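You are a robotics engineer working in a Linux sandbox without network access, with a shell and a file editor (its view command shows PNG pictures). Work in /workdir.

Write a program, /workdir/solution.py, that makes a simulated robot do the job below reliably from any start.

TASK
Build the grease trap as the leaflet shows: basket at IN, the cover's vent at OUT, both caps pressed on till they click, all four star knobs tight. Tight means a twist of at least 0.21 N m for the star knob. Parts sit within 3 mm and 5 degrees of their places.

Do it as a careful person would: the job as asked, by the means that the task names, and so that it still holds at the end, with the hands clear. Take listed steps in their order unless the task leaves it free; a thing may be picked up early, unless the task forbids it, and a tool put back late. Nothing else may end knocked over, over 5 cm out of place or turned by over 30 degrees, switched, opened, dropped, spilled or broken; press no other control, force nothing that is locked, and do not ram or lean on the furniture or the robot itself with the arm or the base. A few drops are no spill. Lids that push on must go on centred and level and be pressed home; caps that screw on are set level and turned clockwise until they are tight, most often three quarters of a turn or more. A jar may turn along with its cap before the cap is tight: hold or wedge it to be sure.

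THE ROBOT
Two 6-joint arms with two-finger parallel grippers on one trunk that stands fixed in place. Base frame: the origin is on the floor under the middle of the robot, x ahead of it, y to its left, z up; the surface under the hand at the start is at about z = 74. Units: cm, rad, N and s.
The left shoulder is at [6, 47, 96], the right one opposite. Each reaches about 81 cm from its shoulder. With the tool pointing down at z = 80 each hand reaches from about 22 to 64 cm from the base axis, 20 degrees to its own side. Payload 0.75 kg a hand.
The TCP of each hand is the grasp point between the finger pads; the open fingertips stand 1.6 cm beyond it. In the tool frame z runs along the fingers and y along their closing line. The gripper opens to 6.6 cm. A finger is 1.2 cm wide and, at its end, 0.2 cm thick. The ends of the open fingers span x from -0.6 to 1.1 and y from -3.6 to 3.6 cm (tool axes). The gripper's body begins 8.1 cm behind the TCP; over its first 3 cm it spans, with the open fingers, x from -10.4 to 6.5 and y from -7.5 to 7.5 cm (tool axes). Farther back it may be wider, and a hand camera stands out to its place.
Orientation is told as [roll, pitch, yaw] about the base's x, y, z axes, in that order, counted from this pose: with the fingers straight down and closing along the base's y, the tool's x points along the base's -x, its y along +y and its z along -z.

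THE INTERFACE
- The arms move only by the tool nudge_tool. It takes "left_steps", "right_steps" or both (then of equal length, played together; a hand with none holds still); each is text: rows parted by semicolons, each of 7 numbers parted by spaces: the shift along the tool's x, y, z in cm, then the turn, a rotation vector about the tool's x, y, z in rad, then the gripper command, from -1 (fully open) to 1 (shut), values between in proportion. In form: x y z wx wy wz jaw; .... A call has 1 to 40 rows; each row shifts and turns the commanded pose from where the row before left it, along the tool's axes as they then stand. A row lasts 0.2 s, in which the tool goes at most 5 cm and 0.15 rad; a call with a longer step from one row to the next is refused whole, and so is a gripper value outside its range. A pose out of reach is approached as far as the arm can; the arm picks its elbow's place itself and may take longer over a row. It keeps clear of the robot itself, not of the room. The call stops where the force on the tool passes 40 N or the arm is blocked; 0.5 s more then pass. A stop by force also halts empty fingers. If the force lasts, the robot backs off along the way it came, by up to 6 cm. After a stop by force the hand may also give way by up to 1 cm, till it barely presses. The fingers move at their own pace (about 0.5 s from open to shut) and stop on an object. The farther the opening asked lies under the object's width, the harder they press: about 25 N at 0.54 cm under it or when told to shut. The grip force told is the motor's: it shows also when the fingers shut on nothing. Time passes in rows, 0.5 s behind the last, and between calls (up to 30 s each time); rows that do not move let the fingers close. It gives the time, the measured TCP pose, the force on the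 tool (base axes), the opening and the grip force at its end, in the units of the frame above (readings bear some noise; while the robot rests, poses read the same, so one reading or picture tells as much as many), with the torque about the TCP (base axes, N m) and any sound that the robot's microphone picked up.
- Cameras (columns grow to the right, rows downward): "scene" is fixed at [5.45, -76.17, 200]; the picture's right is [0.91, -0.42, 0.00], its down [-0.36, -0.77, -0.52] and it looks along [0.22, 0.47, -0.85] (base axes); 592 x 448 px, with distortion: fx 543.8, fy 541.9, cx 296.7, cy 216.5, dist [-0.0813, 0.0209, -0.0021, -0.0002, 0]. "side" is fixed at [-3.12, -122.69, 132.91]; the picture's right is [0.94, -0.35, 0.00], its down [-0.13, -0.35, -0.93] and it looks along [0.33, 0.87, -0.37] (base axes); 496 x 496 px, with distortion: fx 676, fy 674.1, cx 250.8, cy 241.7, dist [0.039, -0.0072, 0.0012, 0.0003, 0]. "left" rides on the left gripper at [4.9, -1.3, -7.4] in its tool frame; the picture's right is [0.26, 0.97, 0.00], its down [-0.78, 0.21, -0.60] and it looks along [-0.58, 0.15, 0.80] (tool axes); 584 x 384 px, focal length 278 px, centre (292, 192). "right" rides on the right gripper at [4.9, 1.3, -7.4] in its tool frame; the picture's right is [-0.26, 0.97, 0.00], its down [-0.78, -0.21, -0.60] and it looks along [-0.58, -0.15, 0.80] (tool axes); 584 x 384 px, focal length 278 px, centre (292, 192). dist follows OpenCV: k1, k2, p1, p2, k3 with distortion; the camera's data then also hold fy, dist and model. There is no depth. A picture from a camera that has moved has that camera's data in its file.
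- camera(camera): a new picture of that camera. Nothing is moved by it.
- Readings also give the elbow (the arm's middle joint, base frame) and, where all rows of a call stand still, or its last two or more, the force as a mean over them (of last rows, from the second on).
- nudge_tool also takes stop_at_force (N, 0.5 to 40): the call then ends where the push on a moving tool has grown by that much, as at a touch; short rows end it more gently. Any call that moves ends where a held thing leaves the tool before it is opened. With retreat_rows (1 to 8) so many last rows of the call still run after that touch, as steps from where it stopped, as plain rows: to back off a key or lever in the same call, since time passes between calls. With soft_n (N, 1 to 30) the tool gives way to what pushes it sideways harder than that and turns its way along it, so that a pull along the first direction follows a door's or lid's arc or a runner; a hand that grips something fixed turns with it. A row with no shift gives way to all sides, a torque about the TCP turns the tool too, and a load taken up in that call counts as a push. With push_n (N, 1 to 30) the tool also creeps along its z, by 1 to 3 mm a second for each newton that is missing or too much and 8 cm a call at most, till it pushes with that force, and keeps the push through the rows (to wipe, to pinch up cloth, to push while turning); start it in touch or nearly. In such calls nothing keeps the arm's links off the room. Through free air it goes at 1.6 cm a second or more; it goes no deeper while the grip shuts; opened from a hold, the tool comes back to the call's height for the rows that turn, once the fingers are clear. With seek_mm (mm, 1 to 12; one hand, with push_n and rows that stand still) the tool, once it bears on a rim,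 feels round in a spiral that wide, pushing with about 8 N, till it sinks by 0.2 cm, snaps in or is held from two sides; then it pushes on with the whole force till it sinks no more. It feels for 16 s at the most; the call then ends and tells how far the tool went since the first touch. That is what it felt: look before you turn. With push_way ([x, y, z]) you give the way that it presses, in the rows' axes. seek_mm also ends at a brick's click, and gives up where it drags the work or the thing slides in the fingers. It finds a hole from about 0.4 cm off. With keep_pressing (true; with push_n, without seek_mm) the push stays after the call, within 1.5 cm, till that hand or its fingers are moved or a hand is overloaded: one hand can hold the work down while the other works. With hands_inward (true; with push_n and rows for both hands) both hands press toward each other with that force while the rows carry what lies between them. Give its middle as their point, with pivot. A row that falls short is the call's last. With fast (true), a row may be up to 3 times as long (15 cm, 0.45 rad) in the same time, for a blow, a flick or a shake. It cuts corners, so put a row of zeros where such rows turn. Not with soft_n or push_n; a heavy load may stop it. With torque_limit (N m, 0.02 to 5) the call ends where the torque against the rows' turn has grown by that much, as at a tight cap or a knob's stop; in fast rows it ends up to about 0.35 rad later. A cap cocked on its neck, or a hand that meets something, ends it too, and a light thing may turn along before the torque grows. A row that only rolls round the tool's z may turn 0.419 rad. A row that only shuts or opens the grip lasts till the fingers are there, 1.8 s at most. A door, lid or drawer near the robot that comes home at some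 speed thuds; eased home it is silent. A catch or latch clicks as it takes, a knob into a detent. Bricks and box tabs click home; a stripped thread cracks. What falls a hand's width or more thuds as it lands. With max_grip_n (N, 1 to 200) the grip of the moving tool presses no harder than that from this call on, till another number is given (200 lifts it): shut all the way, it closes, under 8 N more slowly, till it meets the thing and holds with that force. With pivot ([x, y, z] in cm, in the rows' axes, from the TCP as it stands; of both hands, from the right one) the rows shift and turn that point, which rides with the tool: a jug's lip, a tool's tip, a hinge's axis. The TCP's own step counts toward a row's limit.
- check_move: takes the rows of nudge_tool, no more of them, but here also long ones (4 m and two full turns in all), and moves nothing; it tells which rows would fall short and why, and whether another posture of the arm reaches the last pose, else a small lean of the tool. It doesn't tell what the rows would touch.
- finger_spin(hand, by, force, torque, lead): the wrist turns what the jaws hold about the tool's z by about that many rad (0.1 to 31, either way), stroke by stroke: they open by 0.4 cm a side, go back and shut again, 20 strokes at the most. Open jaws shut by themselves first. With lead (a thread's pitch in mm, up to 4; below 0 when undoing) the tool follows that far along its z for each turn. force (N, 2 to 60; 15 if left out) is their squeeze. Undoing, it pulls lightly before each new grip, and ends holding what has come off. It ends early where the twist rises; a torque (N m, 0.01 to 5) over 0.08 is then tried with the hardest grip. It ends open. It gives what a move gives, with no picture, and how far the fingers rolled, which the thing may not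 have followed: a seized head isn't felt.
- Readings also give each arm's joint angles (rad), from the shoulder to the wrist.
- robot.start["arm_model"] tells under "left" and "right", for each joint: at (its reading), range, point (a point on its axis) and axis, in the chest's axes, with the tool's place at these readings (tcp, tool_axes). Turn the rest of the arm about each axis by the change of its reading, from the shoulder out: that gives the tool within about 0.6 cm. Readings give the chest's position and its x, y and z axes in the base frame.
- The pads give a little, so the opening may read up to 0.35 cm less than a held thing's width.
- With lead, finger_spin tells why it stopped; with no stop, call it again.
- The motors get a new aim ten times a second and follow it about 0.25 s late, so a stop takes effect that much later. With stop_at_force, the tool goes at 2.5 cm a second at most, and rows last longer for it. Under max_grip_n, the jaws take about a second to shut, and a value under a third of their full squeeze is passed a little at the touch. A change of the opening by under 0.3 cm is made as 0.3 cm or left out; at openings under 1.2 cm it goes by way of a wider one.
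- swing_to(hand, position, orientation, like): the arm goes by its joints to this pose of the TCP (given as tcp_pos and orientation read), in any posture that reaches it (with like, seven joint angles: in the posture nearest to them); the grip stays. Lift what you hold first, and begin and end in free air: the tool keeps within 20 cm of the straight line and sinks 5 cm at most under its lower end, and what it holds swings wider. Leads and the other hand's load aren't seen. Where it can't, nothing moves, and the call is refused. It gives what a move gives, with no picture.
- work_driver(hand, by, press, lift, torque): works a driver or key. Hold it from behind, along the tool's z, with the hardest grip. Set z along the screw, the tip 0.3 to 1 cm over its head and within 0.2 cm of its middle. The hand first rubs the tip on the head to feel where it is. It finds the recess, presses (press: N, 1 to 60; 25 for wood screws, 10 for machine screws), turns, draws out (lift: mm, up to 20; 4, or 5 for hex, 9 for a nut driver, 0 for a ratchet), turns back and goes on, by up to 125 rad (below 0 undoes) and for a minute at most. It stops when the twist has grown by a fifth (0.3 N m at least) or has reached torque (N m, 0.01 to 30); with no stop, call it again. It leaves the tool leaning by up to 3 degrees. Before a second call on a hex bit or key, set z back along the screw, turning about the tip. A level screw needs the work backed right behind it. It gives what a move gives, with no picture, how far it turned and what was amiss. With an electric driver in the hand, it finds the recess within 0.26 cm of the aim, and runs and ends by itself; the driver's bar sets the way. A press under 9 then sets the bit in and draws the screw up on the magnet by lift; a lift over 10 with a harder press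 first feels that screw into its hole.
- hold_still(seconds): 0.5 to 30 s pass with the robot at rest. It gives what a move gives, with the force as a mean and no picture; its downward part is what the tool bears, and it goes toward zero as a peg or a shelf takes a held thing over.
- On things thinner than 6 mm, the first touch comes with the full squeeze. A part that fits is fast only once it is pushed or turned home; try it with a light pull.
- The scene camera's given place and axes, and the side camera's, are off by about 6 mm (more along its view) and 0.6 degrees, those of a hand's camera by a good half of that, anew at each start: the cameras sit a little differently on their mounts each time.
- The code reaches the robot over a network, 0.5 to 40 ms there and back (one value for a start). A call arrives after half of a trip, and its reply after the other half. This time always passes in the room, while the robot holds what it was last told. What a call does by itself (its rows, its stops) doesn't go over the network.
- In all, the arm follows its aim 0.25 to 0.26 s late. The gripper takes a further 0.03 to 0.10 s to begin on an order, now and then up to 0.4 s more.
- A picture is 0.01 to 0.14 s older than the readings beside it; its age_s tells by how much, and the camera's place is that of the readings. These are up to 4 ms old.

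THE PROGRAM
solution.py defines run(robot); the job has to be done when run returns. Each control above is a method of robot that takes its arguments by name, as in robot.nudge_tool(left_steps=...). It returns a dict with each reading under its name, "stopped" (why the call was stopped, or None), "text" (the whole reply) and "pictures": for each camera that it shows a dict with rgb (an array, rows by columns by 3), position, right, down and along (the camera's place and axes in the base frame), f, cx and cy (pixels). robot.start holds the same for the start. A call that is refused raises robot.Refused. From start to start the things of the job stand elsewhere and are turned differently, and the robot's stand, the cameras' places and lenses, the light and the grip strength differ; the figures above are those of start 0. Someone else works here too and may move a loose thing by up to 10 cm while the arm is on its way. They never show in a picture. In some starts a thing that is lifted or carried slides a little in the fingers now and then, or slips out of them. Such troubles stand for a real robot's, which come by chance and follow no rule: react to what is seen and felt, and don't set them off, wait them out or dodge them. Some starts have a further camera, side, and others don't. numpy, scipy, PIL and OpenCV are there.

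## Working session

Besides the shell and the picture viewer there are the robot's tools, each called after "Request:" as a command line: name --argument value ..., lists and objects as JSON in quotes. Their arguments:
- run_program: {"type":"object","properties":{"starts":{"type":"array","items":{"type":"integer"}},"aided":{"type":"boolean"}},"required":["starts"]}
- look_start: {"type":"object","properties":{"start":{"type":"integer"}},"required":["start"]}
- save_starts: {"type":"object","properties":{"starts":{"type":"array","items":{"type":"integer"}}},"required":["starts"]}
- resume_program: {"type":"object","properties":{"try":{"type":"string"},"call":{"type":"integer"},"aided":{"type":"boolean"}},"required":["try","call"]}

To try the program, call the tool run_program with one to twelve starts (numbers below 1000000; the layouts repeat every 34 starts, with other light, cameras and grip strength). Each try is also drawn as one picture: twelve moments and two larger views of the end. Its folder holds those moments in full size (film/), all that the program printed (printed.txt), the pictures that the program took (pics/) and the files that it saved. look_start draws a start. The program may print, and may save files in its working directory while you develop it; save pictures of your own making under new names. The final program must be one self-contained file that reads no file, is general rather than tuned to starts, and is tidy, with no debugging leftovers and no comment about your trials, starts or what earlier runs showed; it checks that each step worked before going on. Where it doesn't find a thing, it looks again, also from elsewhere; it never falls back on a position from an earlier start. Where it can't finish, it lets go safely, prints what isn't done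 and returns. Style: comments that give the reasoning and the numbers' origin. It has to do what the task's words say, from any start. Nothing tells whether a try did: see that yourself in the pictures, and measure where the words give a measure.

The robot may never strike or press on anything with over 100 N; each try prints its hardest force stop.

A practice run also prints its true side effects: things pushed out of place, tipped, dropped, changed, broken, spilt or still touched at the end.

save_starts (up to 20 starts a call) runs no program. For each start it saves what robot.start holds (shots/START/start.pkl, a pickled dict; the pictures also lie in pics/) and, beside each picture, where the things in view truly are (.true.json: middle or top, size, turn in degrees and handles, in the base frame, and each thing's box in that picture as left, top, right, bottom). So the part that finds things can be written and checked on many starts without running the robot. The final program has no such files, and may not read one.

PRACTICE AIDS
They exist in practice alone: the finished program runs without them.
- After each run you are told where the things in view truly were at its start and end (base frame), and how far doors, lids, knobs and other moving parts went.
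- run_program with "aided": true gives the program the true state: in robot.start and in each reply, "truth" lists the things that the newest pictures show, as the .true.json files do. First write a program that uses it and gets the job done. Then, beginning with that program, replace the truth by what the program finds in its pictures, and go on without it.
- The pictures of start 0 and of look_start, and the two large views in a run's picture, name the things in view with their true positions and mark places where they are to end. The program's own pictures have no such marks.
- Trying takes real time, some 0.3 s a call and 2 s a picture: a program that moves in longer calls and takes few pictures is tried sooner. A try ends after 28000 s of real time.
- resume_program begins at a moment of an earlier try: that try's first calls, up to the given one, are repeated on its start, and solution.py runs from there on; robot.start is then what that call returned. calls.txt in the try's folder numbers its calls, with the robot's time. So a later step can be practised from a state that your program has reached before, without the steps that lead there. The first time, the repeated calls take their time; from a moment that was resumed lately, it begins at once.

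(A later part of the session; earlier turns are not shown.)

```bash
cd /workdir; cat dev/drv.py; ls runs/053_start269; cat dev/m9_plan.py
```

```text
"""Development driver: tracing and checkpoints."""
from me_main import *
import dbg
from dbg import *
cv2.setNumThreads(1)
def short(r): return ' | '.join(l for l in r['text'].split('\n') if not l.startswith(('right_','left_','chest','left joints','right joints','clock')))
def setup(overlays=True):
    B=Builder
    import m8_world,mb_handle,mc_insert,md_knob,me_main
    record([m8_world,mb_handle,mc_insert,md_knob,me_main])
    trace(B)
    f=lambda p:None if p is None else '(%.1f,%.1f,%.0f)'%(p[0],p[1],p[2]/DEG)
    wrap_method(B,'work',before=lambda w,s:(log('=== WORK',14-len(w.todo),s.name,s.seat[:2,3]),save(w,f'step{14-len(w.todo)}')))
    S=Screwing
    wrap_method(S,'finish',before=lambda j:(log('=== SCREW',j.arm.name,'range',round((j.first-j.last)/DEG)),save(j.world,f'screw{14-len(j.world.todo)}')),after=lambda r,j:log(' screwed',fmt(j.knob.seat),tru(j.knob)))
    wrap_method(S,'wrench',before=lambda j:log('  wrench'),after=lambda r,j:log('  wrenched %.2f'%r))
    wrap_method(S,'twist',after=lambda r,j:log('   twist %.2f'%r,j.arm.opening,'q6 %.2f'%j.arm.q[5]))
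    wrap_method(S,'see',after=lambda r,j:log('   knob',fmt(j.knob.seat),[(t['centre'],t['yaw']) for t in P[0].truth if t['name']=='star knob' and norm(j.knob.middle-t['centre'])<2],'tank',fmt(j.world.tank.pose)))
    wrap_method(Arm,'press_till_click',before=lambda a:log('  preclick',a.force,fmt(a.tool)),after=lambda r,a:log('  click',a.clicked,a.force,fmt(a.tool)))
    wrap_method(Arm,'ease',before=lambda a:log('  ease',a.force,fmt(a.tool)))
    wrap_method(B,'insert',before=lambda w,a,s,seat:(log(' insert',a.name,'lean',round(np.arccos(min(1,-(w.tank.pose@seat@inv(a.hold))[2,2]))/DEG)),save(w,f'insert{14-len(w.todo)}')))
    wrap_method(B,'station_for',after=lambda r,w,t,s,_:log(' station',f(place_of(w.tank.pose)),'->',f(r)))
    wrap_method(B,'press',before=lambda w,c:log(' PRESS'))
    wrap_method(B,'set_down',before=lambda w,a,p:log(' set_down',fmt(p)))
    wrap_method(B,'recover',before=lambda w,put_back:log(' RECOVER',put_back))
    wrap_method(B,'watch',after=lambda r,w,*a:r or log(' NO WATCH'))
    J=Placing; rel=lambda j:fmt(inv(j.world.tank.pose@j.step.seat)@j.arm.tool@j.arm.hold)
    wrap_method(J,'enter',before=lambda j,wy:log('  before',rel(j)),after=lambda r,j,wy:log('  enter',r,'height %.2f'%j.height,rel(j),j.arm.force))
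    wrap_method(J,'is_inside',after=lambda r,j:r or log('  NOT INSIDE'))
    wrap_method(J,'find_stud',after=lambda r,j:log('  stud',j.seat[:2,3],P[0].fit and (round(P[0].fit.share,2),P[0].fit.count)))
    wrap_method(J,'catches',after=lambda r,j,d:log('  catches',r,fmt(j.offset),j.arm.force,'drift',d))
    js=J.sight
    def sight(j):
        b=fmt(j.offset); js(j); j.world.others(); log('  sight',b,'->',fmt(j.offset),tru(j.arm.held),'| tank',fmt(j.world.tank.pose),tru(j.world.tank),j.arm.force)
    J.sight=sight
    wrap_method(B,'release',before=lambda w,a:a.held and log('  release',fmt(inv(w.tank.pose)@a.tool@a.hold),a.force,a.opening))
    wrap_method(B,'add',after=lambda r,w,n,p:log(' found',n,fmt(p),tru(w.things[-1])))
    wrap_method(Arm,'push',before=lambda a,force,**k:log('  prepush',a.force),after=lambda r,a,force,**k:log('  push',force,k,a.clicked,short(a.reply)[:130]))
    g=B.go
    def go(w,a,goal):
        try: return g(w,a,goal)
        except Setback as e:
            log('  GOFAIL',e,a.q,a.joints(goal) if goal.ndim==2 else goal,w.other(a).q,short(a.reply)[:250]); raise
    B.go=go
    c=B.confirm
    def confirm(w,t,s,views):
        try: return c(w,t,s,views)
        finally:
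            r=P[0].fit; log('  confirm',t.built_in,r and f'{r.share:.2f} n{r.count} '+fmt(inv(w.tank.pose)@r.pose),tru(t),'| tank',fmt(w.tank.pose),tru(w.tank))
    B.confirm=confirm
class Until(BaseException): pass
def main(robot,run=None,call=0,until=99,overlays=True,hook=None,post=None,skip=0):
    robot=start(robot,call); setup(overlays); del STEPS[:skip]
    wk=Builder.work
    def work(w,s):
        if 14-len(w.todo)>=until: raise Until()
        return wk(w,s)
    Builder.work=work
    try:
        if run:
            w=load(glob.glob(f'/workdir/runs/{run}*/ck_{call}.pkl')[0])
        else:
            w=Builder(robot); w.look_round(); log('offsets',w.left.offsets/DEG,w.right.offsets/DEG); w.rate_stations()
        if hook: hook(w)
        try: w.build()
        except Until: pass
        post and post(w)
        if until>=14: w.withdraw(); log('DONE',P[0].clock)
        else: save(w,'end')
    except Exception: log(traceback.format_exc())
def knobtest(w):
    knob=w.pieces.pop(); w.things.append(knob); w.set_tank(w.tank.pose)
    w.tank.shape=w.tank.kind.shape=joined([(SHAPES['closed tank'],np.eye(4)),*((p.shape,p.seat) for p in w.pieces)],0.5)
    for dx,z in ((0,2.35),(0.38,1.95),(0.2,1.95),(0.55,1.95),(0,1.95),(0.38,2.35),(0.38,1.95)):
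        j=Screwing(w,knob); arm=j.arm; G=frame(DOWN,z*Z)@shift(-dx*X)
        arm.jaw=WIDE; w.go(arm,j.tool(j.flats(),SPINNING)@shift(-3*Z)); j.see()
        T=j.tool(j.flats(),G); arm.move(T@shift(-3*Z),T,pace=1.2)
        a=j.close(G); wd=arm.opening; out=[]; y0=yaw_of(w.tank.pose)
        for k in range(9):
            arm.follow(j.arc(a-0.06*k,a-0.06*k-0.06,G),pace=1.0,bound=True); t=-np.dot(arm.reply[arm.name+'_torque'],arm.read[:3,2]); out.append('%.2f/%.2f'%(t,arm.opening))
            if arm.opening<wd-0.15 or t>0.62: break
        j.go_back(a); arm.move(arm.tool@shift(-3*Z))
        log('LAB',dx,z,wd,' '.join(out),'tank turned %.1f'%(wrap(yaw_of(w.tank.pose)-y0)/DEG))
def by_start(**kw):
    """Arguments of main by the start's number: s16=dict(...), other=dict(...)"""
    return kw.get('s'+os.getcwd().split('start')[-1],kw.get('other',{}))
def unscrewtest(w):
    c=Placing.catches; n=Builder.nearest_seat; st={'k':0,'miss':False}
    def catches(j,d):
        r=c(j,d)
        if r and st['k']<2: st['k']+=1; st['miss']=True; raise Setback('TEST')
        return r
    def ns(w,t,s):
        seat,m=n(w,t,s)
        if st['miss']: st['miss']=False; return seat,1.0
        return seat,m
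    Placing.catches=catches; Builder.nearest_seat=ns
    wrap_method(Builder,'lift',after=lambda r,w,a:log('  lifted',a.force,fmt(a.tool),w.picture(a) and [(t['name'][-5:],t['centre']) for t in P[0].truth if 'tank' in t['name'] or 'cover' in t['name']]))
    wrap_method(Builder,'turn_back',before=lambda w,a:log('  turn_back',fmt(a.tool)),after=lambda r,w,a:log('  turned',fmt(a.tool),a.force))
def entrylab(w):
    import mc_insert
    orig=Placing.slide_in
    def slide(j):
        arm,step,tool=j.arm,j.step,j.tool
        if step.name in FITTINGS:
            j.sight()
            for k,(dx,dy) in enumerate([(0,0),(0,0),(0,0.2),(0,-0.2),(0.12,0),(-0.12,0),(0,0.3),(0,-0.3),(0,0),(0,0)]):
                sides=sorted(BOTH,key=lambda s:-arm.margin(tool(way_in(step,s)[0])))
                side=sides[k%2] if arm.margin(tool(way_in(step,sides[1])[0]))>0.1 else sides[0]
                over,*way=[shift(dx,dy,0)@o for o in way_in(step,side)]
                above=max(min(step.clear,j.height)-step.mouth-0.5,0)
                arm.move(tool(shift(above*Z)@over),tool(over),pace=1.2); j.sight(); arm.settle(tool(over),point=arm.hold[:3,3])
                h0=arm.hold; t0=j.world.tank.pose
                a=j.enter(way); b=j.is_inside()
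                log('LAB',step.name,side,(dx,dy),a,b,fmt(j.offset),'swivel %.1f'%(norm(rotvec(inv(h0)@arm.hold))/DEG),'tank %.2f'%haul(place_of(t0),place_of(j.world.tank.pose)))
                arm.move_toward(shift((step.mouth+0.8-j.height)*Z)@arm.tool,pace=1.0,bound=True)
        orig(j)
    Placing.slide_in=slide
def sidetest(w):
    g=GRASPS['tank']; g.costs[g.widths<1]+=3
def covertest(w,lift=1.6):
    """Force a drag by the loose cover, with the hand rising on the way."""
    import ma_station
    st={'n':0}; sf=Builder.station_for; fo=Arm.follow
    def station_for(w,t,steps,test):
        if w.cover_is_loose() and st['n']==0:
            st['n']=1; here=place_of(w.tank.pose); d=haul(here,w.stations)
            c=np.min([w.station_costs[s] for s in KNOBS],0)+np.abs(d-9)
            return w.stations[np.argmin(c)]
        return sf(w,t,steps,test)
    Builder.station_for=station_for
    dr=Builder.drag
    def drag(w,goal):
        dr(w,goal)
        if w.cover_is_loose() and st['n']==1:
            st['n']=2; here=place_of(w.tank.pose)
            a,g,_=w.best_pinch(np.array([here,here+[0.3,0,0],here+[0.6,0,0],here+[0.9,0,0]])); w.go(w.other(a),PARKED); w.take(a,w.tank,g); T=w.tank.pose
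            end=int(os.getcwd().split('start')[-1])%3-1
            M=T@(turn(end*8*DEG*Y,about=(end*10,0,RIM)) if end else shift(2.3*Z))@inv(T)
            a.move(M@a.tool,pace=1.0); a.move(T@(turn(end*0.04*Z,about=(end*10,0,0)) if end else shift(0.7,0.4,0))@inv(T)@a.tool,pace=1.0)
            a.move(shift(-0.6*Z)@a.tool); log('  UNSEATED',end); w.release(a)
    Builder.drag=drag
calls.txt
ck_1008.pkl
ck_1043.pkl
ck_108.pkl
ck_1123.pkl
ck_1138.pkl
ck_131.pkl
ck_141.pkl
ck_164.pkl
ck_176.pkl
ck_195.pkl
ck_209.pkl
ck_232.pkl
ck_243.pkl
ck_266.pkl
ck_302.pkl
ck_323.pkl
ck_394.pkl
ck_416.pkl
ck_463.pkl
ck_483.pkl
ck_497.pkl
ck_534.pkl
ck_55.pkl
ck_552.pkl
ck_565.pkl
ck_592.pkl
ck_663.pkl
ck_695.pkl
ck_736.pkl
ck_763.pkl
ck_840.pkl
ck_877.pkl
ck_904.pkl
ck_974.pkl
film
film.png
first_call
fits.pkl
out.txt
pics
printed.txt
solution.py
from m8_world import *
# ======================================================================================
# Planning: which grasp serves both where a part lies and where it has to go, and where the tank should stand.
# ======================================================================================
BACK = 4.5                                      # the hand comes in and leaves along its fingers, from this far
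LEANEST = 58 * DEG                              # a hand that leans farther comes too near the table


class Step:
    """A part and its seat in the tank's frame. Counted from there upward, it first meets its guides at `mouth`
    and is clear of the tank at `clear`. A knob is turned clockwise by `twist` to start its thread."""

    def __init__(self, name, x, y, z, mouth, clear, twist=0.0):
        self.name, self.seat, self.mouth, self.clear = name, shift(x, y, z), mouth, clear
        self.turns = [np.eye(4), turn(-twist * Z)] if twist else [np.eye(4)]
        count = 12 if twist else KINDS[name].turns
        self.seats = np.array([self.seat @ turn(Z * k * 2 * np.pi / count) for k in range(count)])


COVER = Step("cover", 0, 0, RIM, 1.4, 3.5)
KNOBS = [Step("star knob", x, y, RIM + LID, 0.9, 2.8, twist=0.6) for x, y in STUDS]
# In the leaflet's order.
STEPS = [Step("basket", CRADLE, 0, 0.2, 12.6, 14.3),
         *(Step(name, x, 0, 0.2, 12.6, 15.0) for name, x in zip(("weir plate", "scum plate") * 2, SLOTS)),
         Step("inlet pipe", -NOTCH, 0, 6.2, 6.6, 8.4), Step("outlet tee", NOTCH, 0, 6.2, 6.6, 13.0),
         Step("rodding cap", VENT, 0, 10.1, 0.7, 4.0), COVER, *KNOBS, Step("vent cap", VENT, 0, RIM + 0.85, 1.0, 2.8)]


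def pinches(points, closings, along, width, most, beyond=(0.0,), cost=0.0):
    """Grasps that close on a point along one of these axes. The fingers point `along`, leaned by up to `most`
    degrees round the closing axis, and the point lies so many cm beyond the TCP. The first of each is best."""
    grasps = []
    for point, closing, lean, depth, s in product(points, closings, np.arange(-most, most + 1, 7.5), beyond, BOTH):
        z = rot(closing * lean * DEG) @ along
        grasps.append((frame(np.c_[np.cross(s * closing, z), s * closing, z], point - depth * z), width,
                       cost + 0.06 * norm(np.subtract(point, points[0])) + 0.6 * abs(depth - beyond[0])))
    return grasps


def bar_pinches(points, across, width, height, beyond):
    """Grasps on a level bar. For more reach the hand may roll round the bar and pinch it corner to corner."""
    rolls = [(roll, rot(np.cross(across, Z) * roll)) for roll in np.array([0, -10, 10, -20, 20, -30, 30]) * DEG]
    return [grasp for roll, R in rolls
            for grasp in pinches(points, [R @ across], R @ -Z, width * np.cos(roll) + height * abs(np.sin(roll)),
                                 45, [beyond], 2.5 * abs(roll))]


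def round_z(count, start=0.0):
    return [rot(Z * (start + k * np.pi / count)) @ X for k in range(count)]


class Grasps:
    """Tool poses in a part's frame, with the width that the fingers meet and what speaks against each."""

    def __init__(self, name, grasps, spare=1.5):
        poses, widths, costs = (np.array(column) for column in zip(*grasps))
        openings = np.minimum(widths + spare, OPEN)
        balls = np.array([placed(hand_balls(opening), pose) for opening, pose in zip(openings, poses)])
        gaps = -SHAPES[name].depth(balls[..., :3].reshape(-1, 3)).reshape(len(poses), -1) - balls[..., 3]
        free = gaps.min(1) > 0.2                # the open hand has to fit round the part itself
        self.poses, self.widths, self.costs, self.openings, self.balls = (
            a[free] for a in (poses, widths, costs, openings, balls))


TOP_EDGE = pinches([(0, y, 11.3) for y in (0, -2, 2, -4, 4)], [X], -Z, 0.4, 45, [0.2])
GRASPS = {
    # By an end wall or, where the hand has to lean lengthwise to reach it, across a side wall and its flange.
    "tank": Grasps("tank", [grasp for x, y in product(BOTH, BOTH)
                            for grasp in pinches([(x * NOTCH, y * 4.9, 11.6)], [X], -Z, 0.3, 30, [0.2])
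                            + pinches([(x * 7.5, y * 8.79, 12.6)], [Y], -Z, 2.18, 45, [0.3], 0.6)], 1.8),
    "closed tank": Grasps("closed tank", bar_pinches([(0, 0, RIM + 3.5)], Y, 1.36, 1.05, 0.0)),
    "basket": Grasps("basket", bar_pinches([(0, y, 11.25) for y in (0, -2, 2)], X, 1.2, 1.1, 0.3)
                     + pinches([(0, s * 5.35, 8.0) for s in BOTH], [Y], -Z, 0.3, 135, [0.6], 0.5)),
    "weir plate": Grasps("weir plate", TOP_EDGE, 1.4),
    "scum plate": Grasps("scum plate", TOP_EDGE, 1.4),
    "inlet pipe": Grasps("inlet pipe", pinches([(0, y, 5.5) for y in (0, -1, 1)], [X], -Z, 1.1, 45, [0.7, 1.0])
                         + pinches([(x, 0, 2.6) for x in (-1.8, 1.8)], [Y], -Z, 3.2, 180, [0.3, 0.9], 0.6)),
    "outlet tee": Grasps("outlet tee",
                         pinches([(RISER, 0, z) for z in (2.6, 3.6, 1.0)], [Y], -Z, 3.2, 180, [0.2, 0.8])
                         + pinches([(0, y, 5.5) for y in (0, -1.6, 1.6)], [X], -Z, 1.1, 90, [0.7])
                         + pinches([(RISER, 0, z) for z in (-1.0, -3.0)], round_z(8), -Z, 3.2, 180, [0.5], 0.3)),
    # A small part that has tumbled is taken from the side or from below.
    "rodding cap": Grasps("rodding cap", pinches([(0, 0, 1.55)], round_z(6), -Z, 3.66, 105, [0.9, 1.15])
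                          + pinches([(0, 0, 1.1)], round_z(6), Z, 3.66, 45, [1.15])),
    "vent cap": Grasps("vent cap", pinches([(0, 0, 0.95)], round_z(6), -Z, 2.84, 105, [0.9, 1.1, 1.3])
                       + pinches([(0, 0, 0.55)], round_z(6), Z, 2.84, 45, [1.2])),
    # A hand that leans by more than 23 degrees finds the stud poorly.
    "star knob": Grasps("star knob", [
        (pose, width, cost + np.clip(12 * (0.92 + pose[2, 2]), 0, 2.2)) for pose, width, cost in
        pinches([(0, 0, 1.1)], round_z(3, np.pi / 6), -Z, 2.75, 45, [0.8, 1.0, 1.2])
        + pinches([(0, 0, 0.75)], round_z(3), Z, 3.0, 135, [1.25], 0.3)]),
    "cover": Grasps("cover", bar_pinches([(0.1, 0, 3.5)], Y, 1.36, 1.05, 0.0)),
}


class Planner(World):
    def grasp_costs(self, arm, thing, poses, rise, chosen=None):
        """For a thing at each of these poses, the cost of each grasp as far as the arm's reach decides:
        it has to come in along the fingers and to rise this far. Infinite where it cannot."""
        grasps = GRASPS[thing.name]
        tools = poses[:, None] @ grasps.poses[slice(None) if chosen is None else chosen]
        lean = np.arccos(np.clip(-tools[..., 2, 2], -1, 1))
        costs = np.full(lean.shape, np.inf)
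        steep = lean < LEANEST
        tools = tools[steep]
        margin = np.min([arm.margin(T) for T in (tools, tools @ shift(-BACK * Z), shift(rise * Z) @ tools)], 0)
        costs[steep] = np.where(margin > 0.02, 0.9 * lean[steep] ** 2 + 2.5 * np.maximum(0.3 - margin, 0)
                                + 0.04 * np.abs(arm.joints(tools)[:, 5]), np.inf)
        return costs

    def crowding(self, thing, pose, chosen, others):
        """What it costs that the open hand comes near to other things in these grasps; infinite if it meets one."""
        grasps = GRASPS[thing.name]
        balls = placed(grasps.balls[chosen].reshape(-1, 4), pose).reshape(len(chosen), -1, 4)
        back = np.pad(-(pose @ grasps.poses[chosen])[:, None, :3, 2], ((0, 0), (0, 0), (0, 1)))
        gaps = self.gaps(np.concatenate([balls + cm * back for cm in (0, 1.5, BACK)], 1), others)
        least = gaps.min(1)
        costs = 12 * (np.maximum(1 - gaps, 0) ** 2).mean(1) + 2 * np.maximum(0.5 - least, 0)
        return np.where(least > 0.08, costs, np.inf)

    def usable(self, arm, thing, poses, rise, chosen=None):
        """The whole cost of each grasp for the thing at each of these poses."""
        costs, others = self.grasp_costs(arm, thing, poses, rise, chosen), self.others(thing)
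        index = np.arange(costs.shape[1]) if chosen is None else np.asarray(chosen)
        for pose, row in zip(poses, costs):
            reached = np.flatnonzero(np.isfinite(row))
            if len(reached):
                row[reached] += self.crowding(thing, pose, index[reached], others)
        return costs

    def rise_for(self, thing):
        """How far a thing has to be lifted to come free."""
        heights = np.arange(1.5, 15, 1.0)
        gaps = self.gaps(placed(thing.kind.balls, np.array([shift(h * Z) @ thing.pose for h in heights])),
                         self.others(thing)).min(1)
        return heights[np.argmax(gaps > min(0.9, gaps.max() - 0.01))]

    def own_costs(self, thing):
        """What speaks against each grasp in itself, and for being like one that has failed."""
        grasps = GRASPS[thing.name]
        return grasps.costs + sum(1.5 * np.exp(-np.linalg.norm(grasps.poses - grasps.poses[k], axis=(1, 2)) ** 2 / 2)
                                  for k in thing.misses)

    def choose(self, step, without=()):
        """The loose part for a step that is easiest to take."""
        def cost(thing):
            return min((self.usable(arm, thing, thing.pose[None], 3.0)[0] + self.own_costs(thing)).min()
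                       for arm in self.arms)

        loose = [thing for thing in self.named(step.name) if thing not in without]
        return min(loose, key=cost) if len(loose) > 1 else loose[0]

    def plan(self, thing, step):
        """The next move of a part: (arm, grasp, pose to put it at, whether that is its seat in the tank).
        Where no grasp serves at both ends, the part is first set down so that it can be taken anew."""
        own, goals, best = self.own_costs(thing), self.tank.pose @ step.seats, (np.inf,)
        takes = {arm: self.usable(arm, thing, thing.pose[None], self.rise_for(thing))[0] + own for arm in self.arms}
        puts = {arm: 1.5 * np.max([self.usable(arm, thing, goals @ way, step.clear) for way in step.turns], 0)
                for arm in self.arms}
        for arm in self.arms:
            costs = takes[arm] + puts[arm]
            goal, grasp = np.unravel_index(np.argmin(costs), costs.shape)
            best = min(best, (costs[goal, grasp], arm, grasp, goals[goal], True), key=lambda plan: plan[0])
        if best[0] > 2.6 and "plate" not in thing.name:             # a plate does not stand by itself
            best = min(best, self.plan_stop(thing, takes, {arm: puts[arm].min(0) + own for arm in self.arms}),
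                       key=lambda plan: plan[0])
        if best[0] > 14:
            raise Setback(f"no grasp reaches the {thing.name} and its place")
        return best[1:]

    def resting_places(self, thing, turns=1):
        """Poses in which a thing would lie steadily: on the table, on one board or on the cover.
        Of those that are the same after 1 / turns of a turn, only one is given."""
        kind, others, rests = thing.kind, self.others(thing), [np.eye(4)]
        if thing.name == "outlet tee":
            rests = [rest for rest in kind.rests if abs(tilt_of(rest) - 58 * DEG) < 0.04 or abs(rest[2, 1]) > 0.9]
        elif kind.shape.radius < 3 and tilt_of(thing.pose) > 1:     # on its side, as a step toward standing
            rests += [shift(kind.shape.half[1] * Z) @ turn(s * np.pi / 2 * X) for s in BOTH]
        turned = np.array([turn(Z * yaw) @ rest for rest in rests
                           for yaw in np.arange(0, 2 * np.pi / turns - 0.01, np.pi / 6)])
        pitch = 3.0 if kind.shape.radius > 3 or len(rests) > 1 else 2.0
        poses = []
        for support in [None, *self.named("rack", "board", "closed tank")]:
            if support:
                top = support.shape.solids[0].corners.max(0)
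                cells = np.mgrid[-top[0]:top[0]:pitch, -top[1]:top[1]:pitch, top[2]:top[2] + 1]
                spots = apply(support.pose, cells.reshape(3, -1).T)
            else:
                spots = np.mgrid[25:62:pitch, -60:60:pitch, TABLE:TABLE + 1].reshape(3, -1).T
            for spot in spots:
                at = shift(spot) @ turned
                points = placed(kind.balls, at)[..., :3] - spot
                feet = spot + np.where(points[..., 2:] < 0.4, points, 0) * (0.2 if thing.name == "cover" else 1)
                if support:
                    inside = (top[:2] - np.abs(apply(inv(support.pose), feet)[..., :2])).min(-1)
                else:
                    inside = np.min([self.on_table(feet), *(-board.shape.depth(
                        apply(inv(board.pose), feet + 0.4 * Z).reshape(-1, 3)).reshape(len(at), -1)
                        for board in self.named("rack", "board"))], 0)
                poses += list(at[inside.min(1) > 1.0])
        poses = np.array(poses)
        balls = placed(kind.balls, poses)       # its underside is raised, so that the support does not count
        balls[..., 2] = np.maximum(balls[..., 2], balls[..., 2].min(1, keepdims=True) + 1.5)
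        return poses[self.gaps(balls, others).min(1) > 1.3]

    def place_near(self, arm, wanted):
        """Where to set the held thing down: as wanted, unless it has shifted in the fingers too far for that."""
        def spare(poses):
            tools = poses @ inv(arm.hold)
            gaps = self.gaps(placed(hand_balls(arm.opening + 1.4), tools), self.others(arm.held)).min(-1)
            return np.min([arm.margin(tools), arm.margin(shift(3 * Z) @ tools), gaps + 0.25], 0)

        if "plate" in arm.held.name or spare(wanted[None])[0] > -0.08:
            return wanted
        places = self.resting_places(arm.held)
        ways = np.linalg.norm((places - wanted)[:, :3] * [5, 5, 5, 1], axis=(1, 2))
        places = places[np.argsort(ways)[:1500]]
        return places[np.argmax(np.minimum(spare(places), 0.2))] if len(places) else wanted

    def on_table(self, points):
        """How far points lie inside the part of the table that is known for sure: where things have lain."""
        return -(points[..., :2] @ self.table[:, :2].T + self.table[:, 2]).max(-1)

    def plan_stop(self, thing, takes, puts):
        """The best place to set a thing down between a grasp that takes it and one that builds it in."""
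        everywhere, best = self.resting_places(thing, thing.kind.turns if tilt_of(thing.pose) < 0.2 else 1), (np.inf,)
        for up, first, second in product(np.unique(everywhere[:, 2, :3].round(3) + 0.0, axis=0), takes, puts):
            places = everywhere[everywhere[:, 2, :3] @ up > 0.998]
            steep = -GRASPS[thing.name].poses[:, :3, 2] @ up > np.cos(LEANEST)
            pairs = [(arm, costs, [k for k in np.argsort(costs) if steep[k] and costs[k] < np.inf][:60])
                     for arm, costs in ((first, takes[first]), (second, puts[second]))]
            if not all(chosen for _, _, chosen in pairs):
                continue
            hopes = sum((self.grasp_costs(arm, thing, places, 3.0, chosen) + costs[chosen]).min(1)
                        for arm, costs, chosen in pairs)
            hopes += 0.01 * np.linalg.norm(places[:, :3, 3] - thing.middle, axis=1)
            for k in np.argsort(hopes)[:40]:
                if hopes[k] + 1.0 < best[0]:
                    down, on = (self.usable(arm, thing, places[[k]], 3.0, chosen)[0] + costs[chosen]
                                for arm, costs, chosen in pairs)
                    stop = down.min() + on.min() + 1.0, first, pairs[0][2][np.argmin(down)], places[k], False
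                    best = min(best, stop, key=lambda plan: plan[0])
        return best
```

```bash
cd /workdir; sed -n 238,300p runs/053_start269/out.txt | cut -c1-260; cat tmp/t100.py; cat dev/dbg.py
```

```text
511   release (0.67 -0.10 12.65 y0.8 t1.4) [ 7.5 -9.3 -4.2] 1.72
511   ease [ 7.5 -9.3 -4.2] (48.36 5.28 90.36 y173.4 t148.2)
516   confirm False 0.63 n820 (1.01 0.16 12.82 y0.4 t0.1) E[-0.4  -0.36  0.01] Y-2 T0 | tank (47.68 5.33 74.17 y-3.3 t0.0) E[-1.32 -0.37  0.07] Y-2 T0
521   confirm False 0.65 n1001 (0.95 0.11 12.84 y0.4 t0.3) E[-0.46 -0.43  0.04] Y-2 T0 | tank (47.68 5.33 74.17 y-3.3 t0.0) E[-1.32 -0.37  0.07] Y-2 T0
525  rec cover True (48.67 5.42 86.99 y-2.9 t0.2) E[-0.42 -0.39  0.02] Y-2 T0
529   confirm False 0.61 n1004 (0.93 0.12 12.85 y0.4 t0.4) E[-0.48 -0.41  0.04] Y-2 T0 | tank (47.68 5.33 74.17 y-3.3 t0.0) E[-1.32 -0.37  0.07] Y-2 T0
529  take left cover 7
533   took 1.56 lean 23 E[-0.39 -0.36  0.04] Y-2 T0
534  insert left lean 23
534 CK insert8 1143s cpu111
535   held 0.50 n146 hold [ 1.48 -0.    3.13] -23 1.56
539   held 0.75 n297 hold [1.47 0.02 3.17] -23 1.56
539   sight (-0.04 0.10 4.45 y0.3 t0.1) -> (-0.02 0.12 4.41 y0.0 t0.1) E[-0.43 -0.26 -0.04] Y-2 T0 | tank (48.48 5.42 74.12 y-2.9 t0.0) E[-0.52 -0.28  0.02] Y-2 T0 [ 1.8 -1.6 -5.7]
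541   held 0.76 n407 hold [1.46 0.04 3.18] -23 1.56
541   sight (0.09 -0.09 2.40 y-0.6 t0.9) -> (0.11 -0.07 2.39 y-0.5 t0.8) E[-0.44 -0.24  0.04] Y-3 T1 | tank (48.48 5.42 74.12 y-2.9 t0.0) E[-0.52 -0.28  0.02] Y-2 T0 [ 1.3 -2.  -0.1]
545   before (-0.03 0.12 1.87 y0.2 t0.3)
546   enter True height 0.29 (0.06 0.00 0.29 y0.4 t0.2) [ 1.1 -1.3  0.8]
547   release (0.11 0.03 12.87 y0.3 t0.2) [ 0.9 -2.1  4.9] 1.56
547   ease [ 0.9 -2.1  4.9] (48.69 5.35 90.49 y177.4 t157.0)
552   confirm True 0.57 n766 (-0.00 0.00 12.80 y0.0 t0.0) E[-0.41 -0.28  0.06] Y-2 T0 | tank (48.62 5.39 74.24 y-2.6 t0.1) E[-0.39 -0.3   0.14] Y-2 T0
552 === WORK 9 star knob [-10.    8.9]
552 CK step9 1166s cpu116
556  rec star knob True (46.69 37.35 74.80 y44.8 t0.0) E[-0.21 -0.35  0.  ] Y106 T0
556  station (48.6,5.4,-3) -> None
556  take left star knob 39
564   took 2.81 lean 0 E[-0.31 -0.33  0.06] Y106 T0
565  insert left lean 0
565 CK insert9 1191s cpu121
566   held 0.86 n101 hold [-0.02  0.02  2.13] 0 2.81
571   stud [-9.99  8.94] (np.float64(0.52), 36)
572   held 0.90 n101 hold [-0.03  0.02  2.14] 0 2.81
573   sight (0.25 0.06 3.30 y0.4 t1.6) -> (0.29 0.06 3.24 y0.4 t1.5) E[-0.39 -0.24  0.1 ] Y119 T2 | tank (48.44 5.32 74.24 y-2.6 t0.1) E[-0.52 -0.38  0.07] Y-2 T0 [-4.3  5.9 -1.6]
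575   held 0.89 n101 hold [-0.03  0.02  2.13] 0 2.81
576   sight (-0.10 -0.12 2.15 y0.1 t0.2) -> (-0.08 -0.12 2.17 y0.0 t0.2) E[-0.43 -0.23  0.13] Y118 T0 | tank (48.45 5.31 74.24 y-2.6 t0.1) E[-0.52 -0.39  0.07] Y-2 T0 [ 0.7 -1.5  2.1]
579   held 0.83 n99 hold [-0.02  0.01  2.12] -0 2.81
580   sight (0.18 -0.30 0.95 y0.0 t0.7) -> (0.20 -0.27 0.95 y-0.2 t0.7) E[-0.47 -0.3   0.11] Y118 T0 | tank (48.45 5.30 74.24 y-2.6 t0.1) E[-0.53 -0.41  0.07] Y-2 T0 [ 1.6 -0.8 10.7]
583   held 0.82 n100 hold [-0.05  0.01  2.13] -0 2.81
584   sight (-0.07 0.04 0.64 y0.4 t0.6) -> (-0.03 0.01 0.62 y-0.9 t0.8) E[-0.46 -0.23  0.1 ] Y117 T0 | tank (48.41 5.33 74.24 y-2.5 t0.2) E[-0.55 -0.38  0.07] Y-2 T0 [ 2.3 -1.   8.9]
586   held 0.82 n94 hold [-0.03  0.03  2.08] -1 2.73
587   sight (-0.03 0.05 0.59 y-34.0 t0.9) -> (0.01 -0.04 0.64 y-39.5 t0.5) E[-0.45 -0.18  0.13] Y79 T0 | tank (48.41 5.38 74.30 y-2.5 t0.1) E[-0.59 -0.31  0.13] Y-2 T0 [ 1.   0.  -2.8]
587   catches True (0.01 -0.04 0.64 y-39.5 t0.5) [ 1.   0.  -2.8] drift [ 0.18 -0.24]
587   release (-9.95 8.92 13.94 y20.5 t0.5) [ 1.   0.  -2.8] 2.73
587   ease [ 1.   0.  -2.8] (38.79 14.73 90.32 y145.1 t179.1)
592   confirm True 0.57 n250 (-9.91 8.91 13.94 y20.1 t0.2) E[-0.48 -0.2   0.02] Y79 T0 | tank (48.44 5.27 74.26 y-2.5 t0.4) E[-0.57 -0.32  0.08] Y-2 T0
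592  station (48.4,5.3,-2) -> None
592 === SCREW left range 325
592 CK screw9 1223s cpu122
595    knob (-10.00 8.90 13.96 y20.4 t0.0) [([39.3, 14.9, 88.9], 79.0)] tank (48.41 5.22 74.20 y-2.6 t0.0)
599    twist 0.17 2.69 q6 -2.75
602    knob (-10.00 8.90 13.95 y160.2 t0.0) [([39.2, 14.9, 88.8], 158.0)] tank (48.35 5.16 74.17 y-2.5 t0.0)
606    twist 0.14 2.81 q6 -2.75
609    knob (-10.00 8.90 13.88 y162.5 t0.0) [([39.2, 14.9, 88.7], -139.0)] tank (48.34 5.15 74.17 y-2.5 t0.0)
613    twist 0.10 2.81 q6 -2.75
616    knob (-10.00 8.90 13.79 y158.6 t0.0) [([39.2, 14.9, 88.6], -83.0)] tank (48.34 5.10 74.18 y-2.5 t0.0)
620    twist 0.08 2.69 q6 -2.75
623    knob (-10.00 8.90 13.71 y159.7 t0.0) [([39.1, 14.8, 88.6], -21.0)] tank (48.29 5.11 74.17 y-2.2 t0.0)
627    twist 0.07 2.81 q6 -2.74
630    knob (-10.00 8.90 13.62 y161.1 t0.0) [([39.1, 14.8, 88.5], 40.0)] tank (48.29 5.10 74.19 y-2.2 t0.0)
634    twist 0.15 2.81 q6 -2.74
637    knob (-10.00 8.90 13.54 y158.0 t0.0) [([39.2, 14.8, 88.4], 97.0)] tank (48.35 5.10 74.17 y-2.3 t0.0)
642    twist 0.15 2.69 q6 -2.75
645    knob (-10.00 8.90 13.46 y160.6 t0.0) [([39.2, 14.7, 88.3], 159.0)] tank (48.39 5.01 74.19 y-2.2 t0.0)
650    STOP nudge_tool stopped in row 12 (left hand): the torque grew by the amount asked; the commanded pose is now the measured one
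import sys; sys.path.insert(0,'dev')
from drv import *
import re
class R: 
    class Refused(Exception): pass
P[0]=None
for d in sorted(glob.glob('runs/046_*')):
    n=[int(l.split()[0]) for l in open(d+'/out.txt') if 'CK step9 ' in l][0]
    w=load(f'{d}/ck_{n}.pkl')
    here=place_of(w.tank.pose); k=np.argmin(haul(here,w.stations))
    knob=w.choose(STEPS[9])
    c=np.array([w.rate(knob,s) for s in STEPS[9:13]]).T
    reach=[[round(norm(apply(w.tank.pose,s.seat[:3,3])[:2]-a.shoulder[:2])) for a in w.arms] for s in STEPS[9:13]]
    print(d[-3:],here*[1,1,57.3],'now',c[k],'then',w.station_costs[k,8:],reach,'min',c.min(0))
"""Development helpers: call counting, checkpoints, logs."""
import sys,os,pickle,time,traceback,glob
import m3_parts,m7_find,m4_vision
from m1_geom import *
np.set_printoptions(precision=2,suppress=True,linewidth=200)
T0=time.process_time()
class Proxy:
    def __init__(s,robot,n=0): s.__dict__.update(r=robot,n=n,truth={},clock=0,last=None,shots=0); open('first_call','w').write(str(n))
    def __getattr__(s,k):
        v=getattr(s.r,k)
        if k in('Refused','start'): return v
        def f(**kw):
            s.n+=1; r=v(**kw); s.clock=r.get('clock',s.clock); s.last=r
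            if r.get('stopped'): log('   STOP',k,r['stopped'])
            for l in r.get('text','').splitlines():
                if l.startswith('heard'): log('   SOUND',l,r.get('heard'))
            th=r.get('truth'); s.shots+=k=='camera'
            if th and k=='camera':
                s.truth=th['things'] if isinstance(th,dict) else th
            return r
        return f
P=[None]
def log(*a): print(f'{P[0].n if P[0] else 0}',*a,flush=True)
def ids():
    d={id(v):('k',k) for k,v in m7_find.KINDS.items()}; d.update({id(v):('s',k) for k,v in m3_parts.SHAPES.items()}); return d
def save(obj,tag):
    D=ids()
    class Pk(pickle.Pickler):
        def persistent_id(s,o): return ('r',0) if o is P[0] else D.get(id(o))
    Pk(open(f'ck_{P[0].n}.pkl','wb')).dump(obj); log('CK',tag,f'{P[0].clock:.0f}s cpu{time.process_time()-T0:.0f}')
def load(path):
    class Up(pickle.Unpickler):
        def persistent_load(s,p): return P[0] if p[0]=='r' else (m7_find.KINDS if p[0]=='k' else m3_parts.SHAPES)[p[1]]
    w=Up(open(path,'rb')).load()
    from copy import copy
    for t in w.things: t.__dict__.setdefault('misses',[]); t.__dict__.setdefault('clicked',False); t.__dict__.setdefault('built_in',t.seat is not None)
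    for a in w.arms: a.__dict__.setdefault('clicked',False)
    if not hasattr(w,'pieces'):
        w.pieces=[]; w.tank.kind=copy(w.tank.kind)
        for t in list(w.things):
            if t.seat is not None: t.seat[2,3]=0.2 if t.seat[2,3]<1 else 6.2; w.absorb(t)
    if w.scene: w.scene.k=0
    return w
def fmt(T): return f'({T[0,3]:.2f} {T[1,3]:.2f} {T[2,3]:.2f} y{yaw_of(T)/DEG:.1f} t{tilt_of(T)/DEG:.1f})'
def stp(v): return '('+' '.join(f'{x:.2f}' for x in v[:3])+' | '+' '.join(f'{x/DEG:.1f}' for x in v[3:])+')'
NM={'tank':'grease trap tank','closed tank':'grease trap cover','basket':'strainer basket','cover':'grease trap cover','board':'lid board','rack':'trap parts board'}
def tru(thing):
    c=[t for t in P[0].truth if t['name']==NM.get(thing.name,thing.name)]
    if not c: return 'truth?'
    m=apply(thing.pose,[0,0,14.83] if thing.name=='closed tank' else m3_parts.SHAPES[thing.name].middle)
    t=min(c,key=lambda t:norm(m-t['centre']))
    return f"E{np.round(m-t['centre'],2)} Y{t['yaw']:.0f} T{t['tilt']}"
VIEWS=[]
def keep(view,things,tag):
    """Save an overlay picture."""
    from show import overlay
    os.makedirs('ov',exist_ok=True)
    cv2.imwrite(f'ov/{P[0].n:04d}_{len(VIEWS):03d}_{tag}.jpg',overlay(view,things,2,tag=f'{P[0].n} {tag}'),[1,88]); VIEWS.append(0)
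def wrap_method(cls,name,before=None,after=None):
    f=getattr(cls,name)
    def g(self,*a,**k):
        if before: before(self,*a,**k)
        r=f(self,*a,**k)
        if after: after(r,self,*a,**k)
        return r
    setattr(cls,name,g)
def start(robot,n=0):
    sys.stdout=open('out.txt','w',buffering=1); P[0]=Proxy(robot,n); return P[0]
FITS=[]
def record(mods):
    """Keep every fit's inputs, for replay offline."""
    import m4_vision
    V=m4_vision.View; init=V.__init__; names={id(v):k for k,v in m3_parts.SHAPES.items()}
    def vi(s,*a,**k): init(s,*a,**k); s.k=P[0].shots
    V.__init__=vi
    out=open('fits.pkl','wb')
    def fit(shape,T,cov,views,others=(),**k):
        r=m4_vision.fit(shape,T,cov,views,others,**k)
        for s in [shape]+[s for s,_ in others]:
            if id(s) not in names: names[id(s)]='tank%d'%len(names); FITS.append(s); pickle.dump(dict(new=names[id(s)],shape=s),out)
        if 1:
            pickle.dump(dict(n=P[0].n,by=sys._getframe(1).f_code.co_name,name=names[id(shape)],T=T,cov=cov,k=k,views=[(v.k,v.pose,cv2.imencode('.png',v.free.astype(np.uint8))[1]) for v in views],others=[(names.get(id(s)),p) for s,p in others],res=r and (r.pose,r.share,r.count),truth=P[0].truth),out); out.flush()
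        P[0].__dict__['fit']=r
        return r
    for m in mods: m.fit=fit
def trace(cls):
    """Log the main methods."""
    wrap_method(cls,'recognise',after=lambda r,w,t,views,hint:log(' rec',t.name,r,fmt(t.pose),tru(t)))
    wrap_method(cls,'take',before=lambda w,a,t,g:log(' take',a.name,t.name,g),after=lambda r,w,a,t,g:log('  took',a.opening,'lean',round(np.arccos(min(1,-a.tool[2,2]))/DEG),tru(t)))
    wrap_method(cls,'fit_held',after=lambda r,w,a,view:log('  held',r and f'{r.share:.2f} n{r.count}','hold',a.hold[:3,3],'%.0f'%(np.arctan2(a.hold[0,2],-a.hold[2,2])/DEG),a.opening))
```

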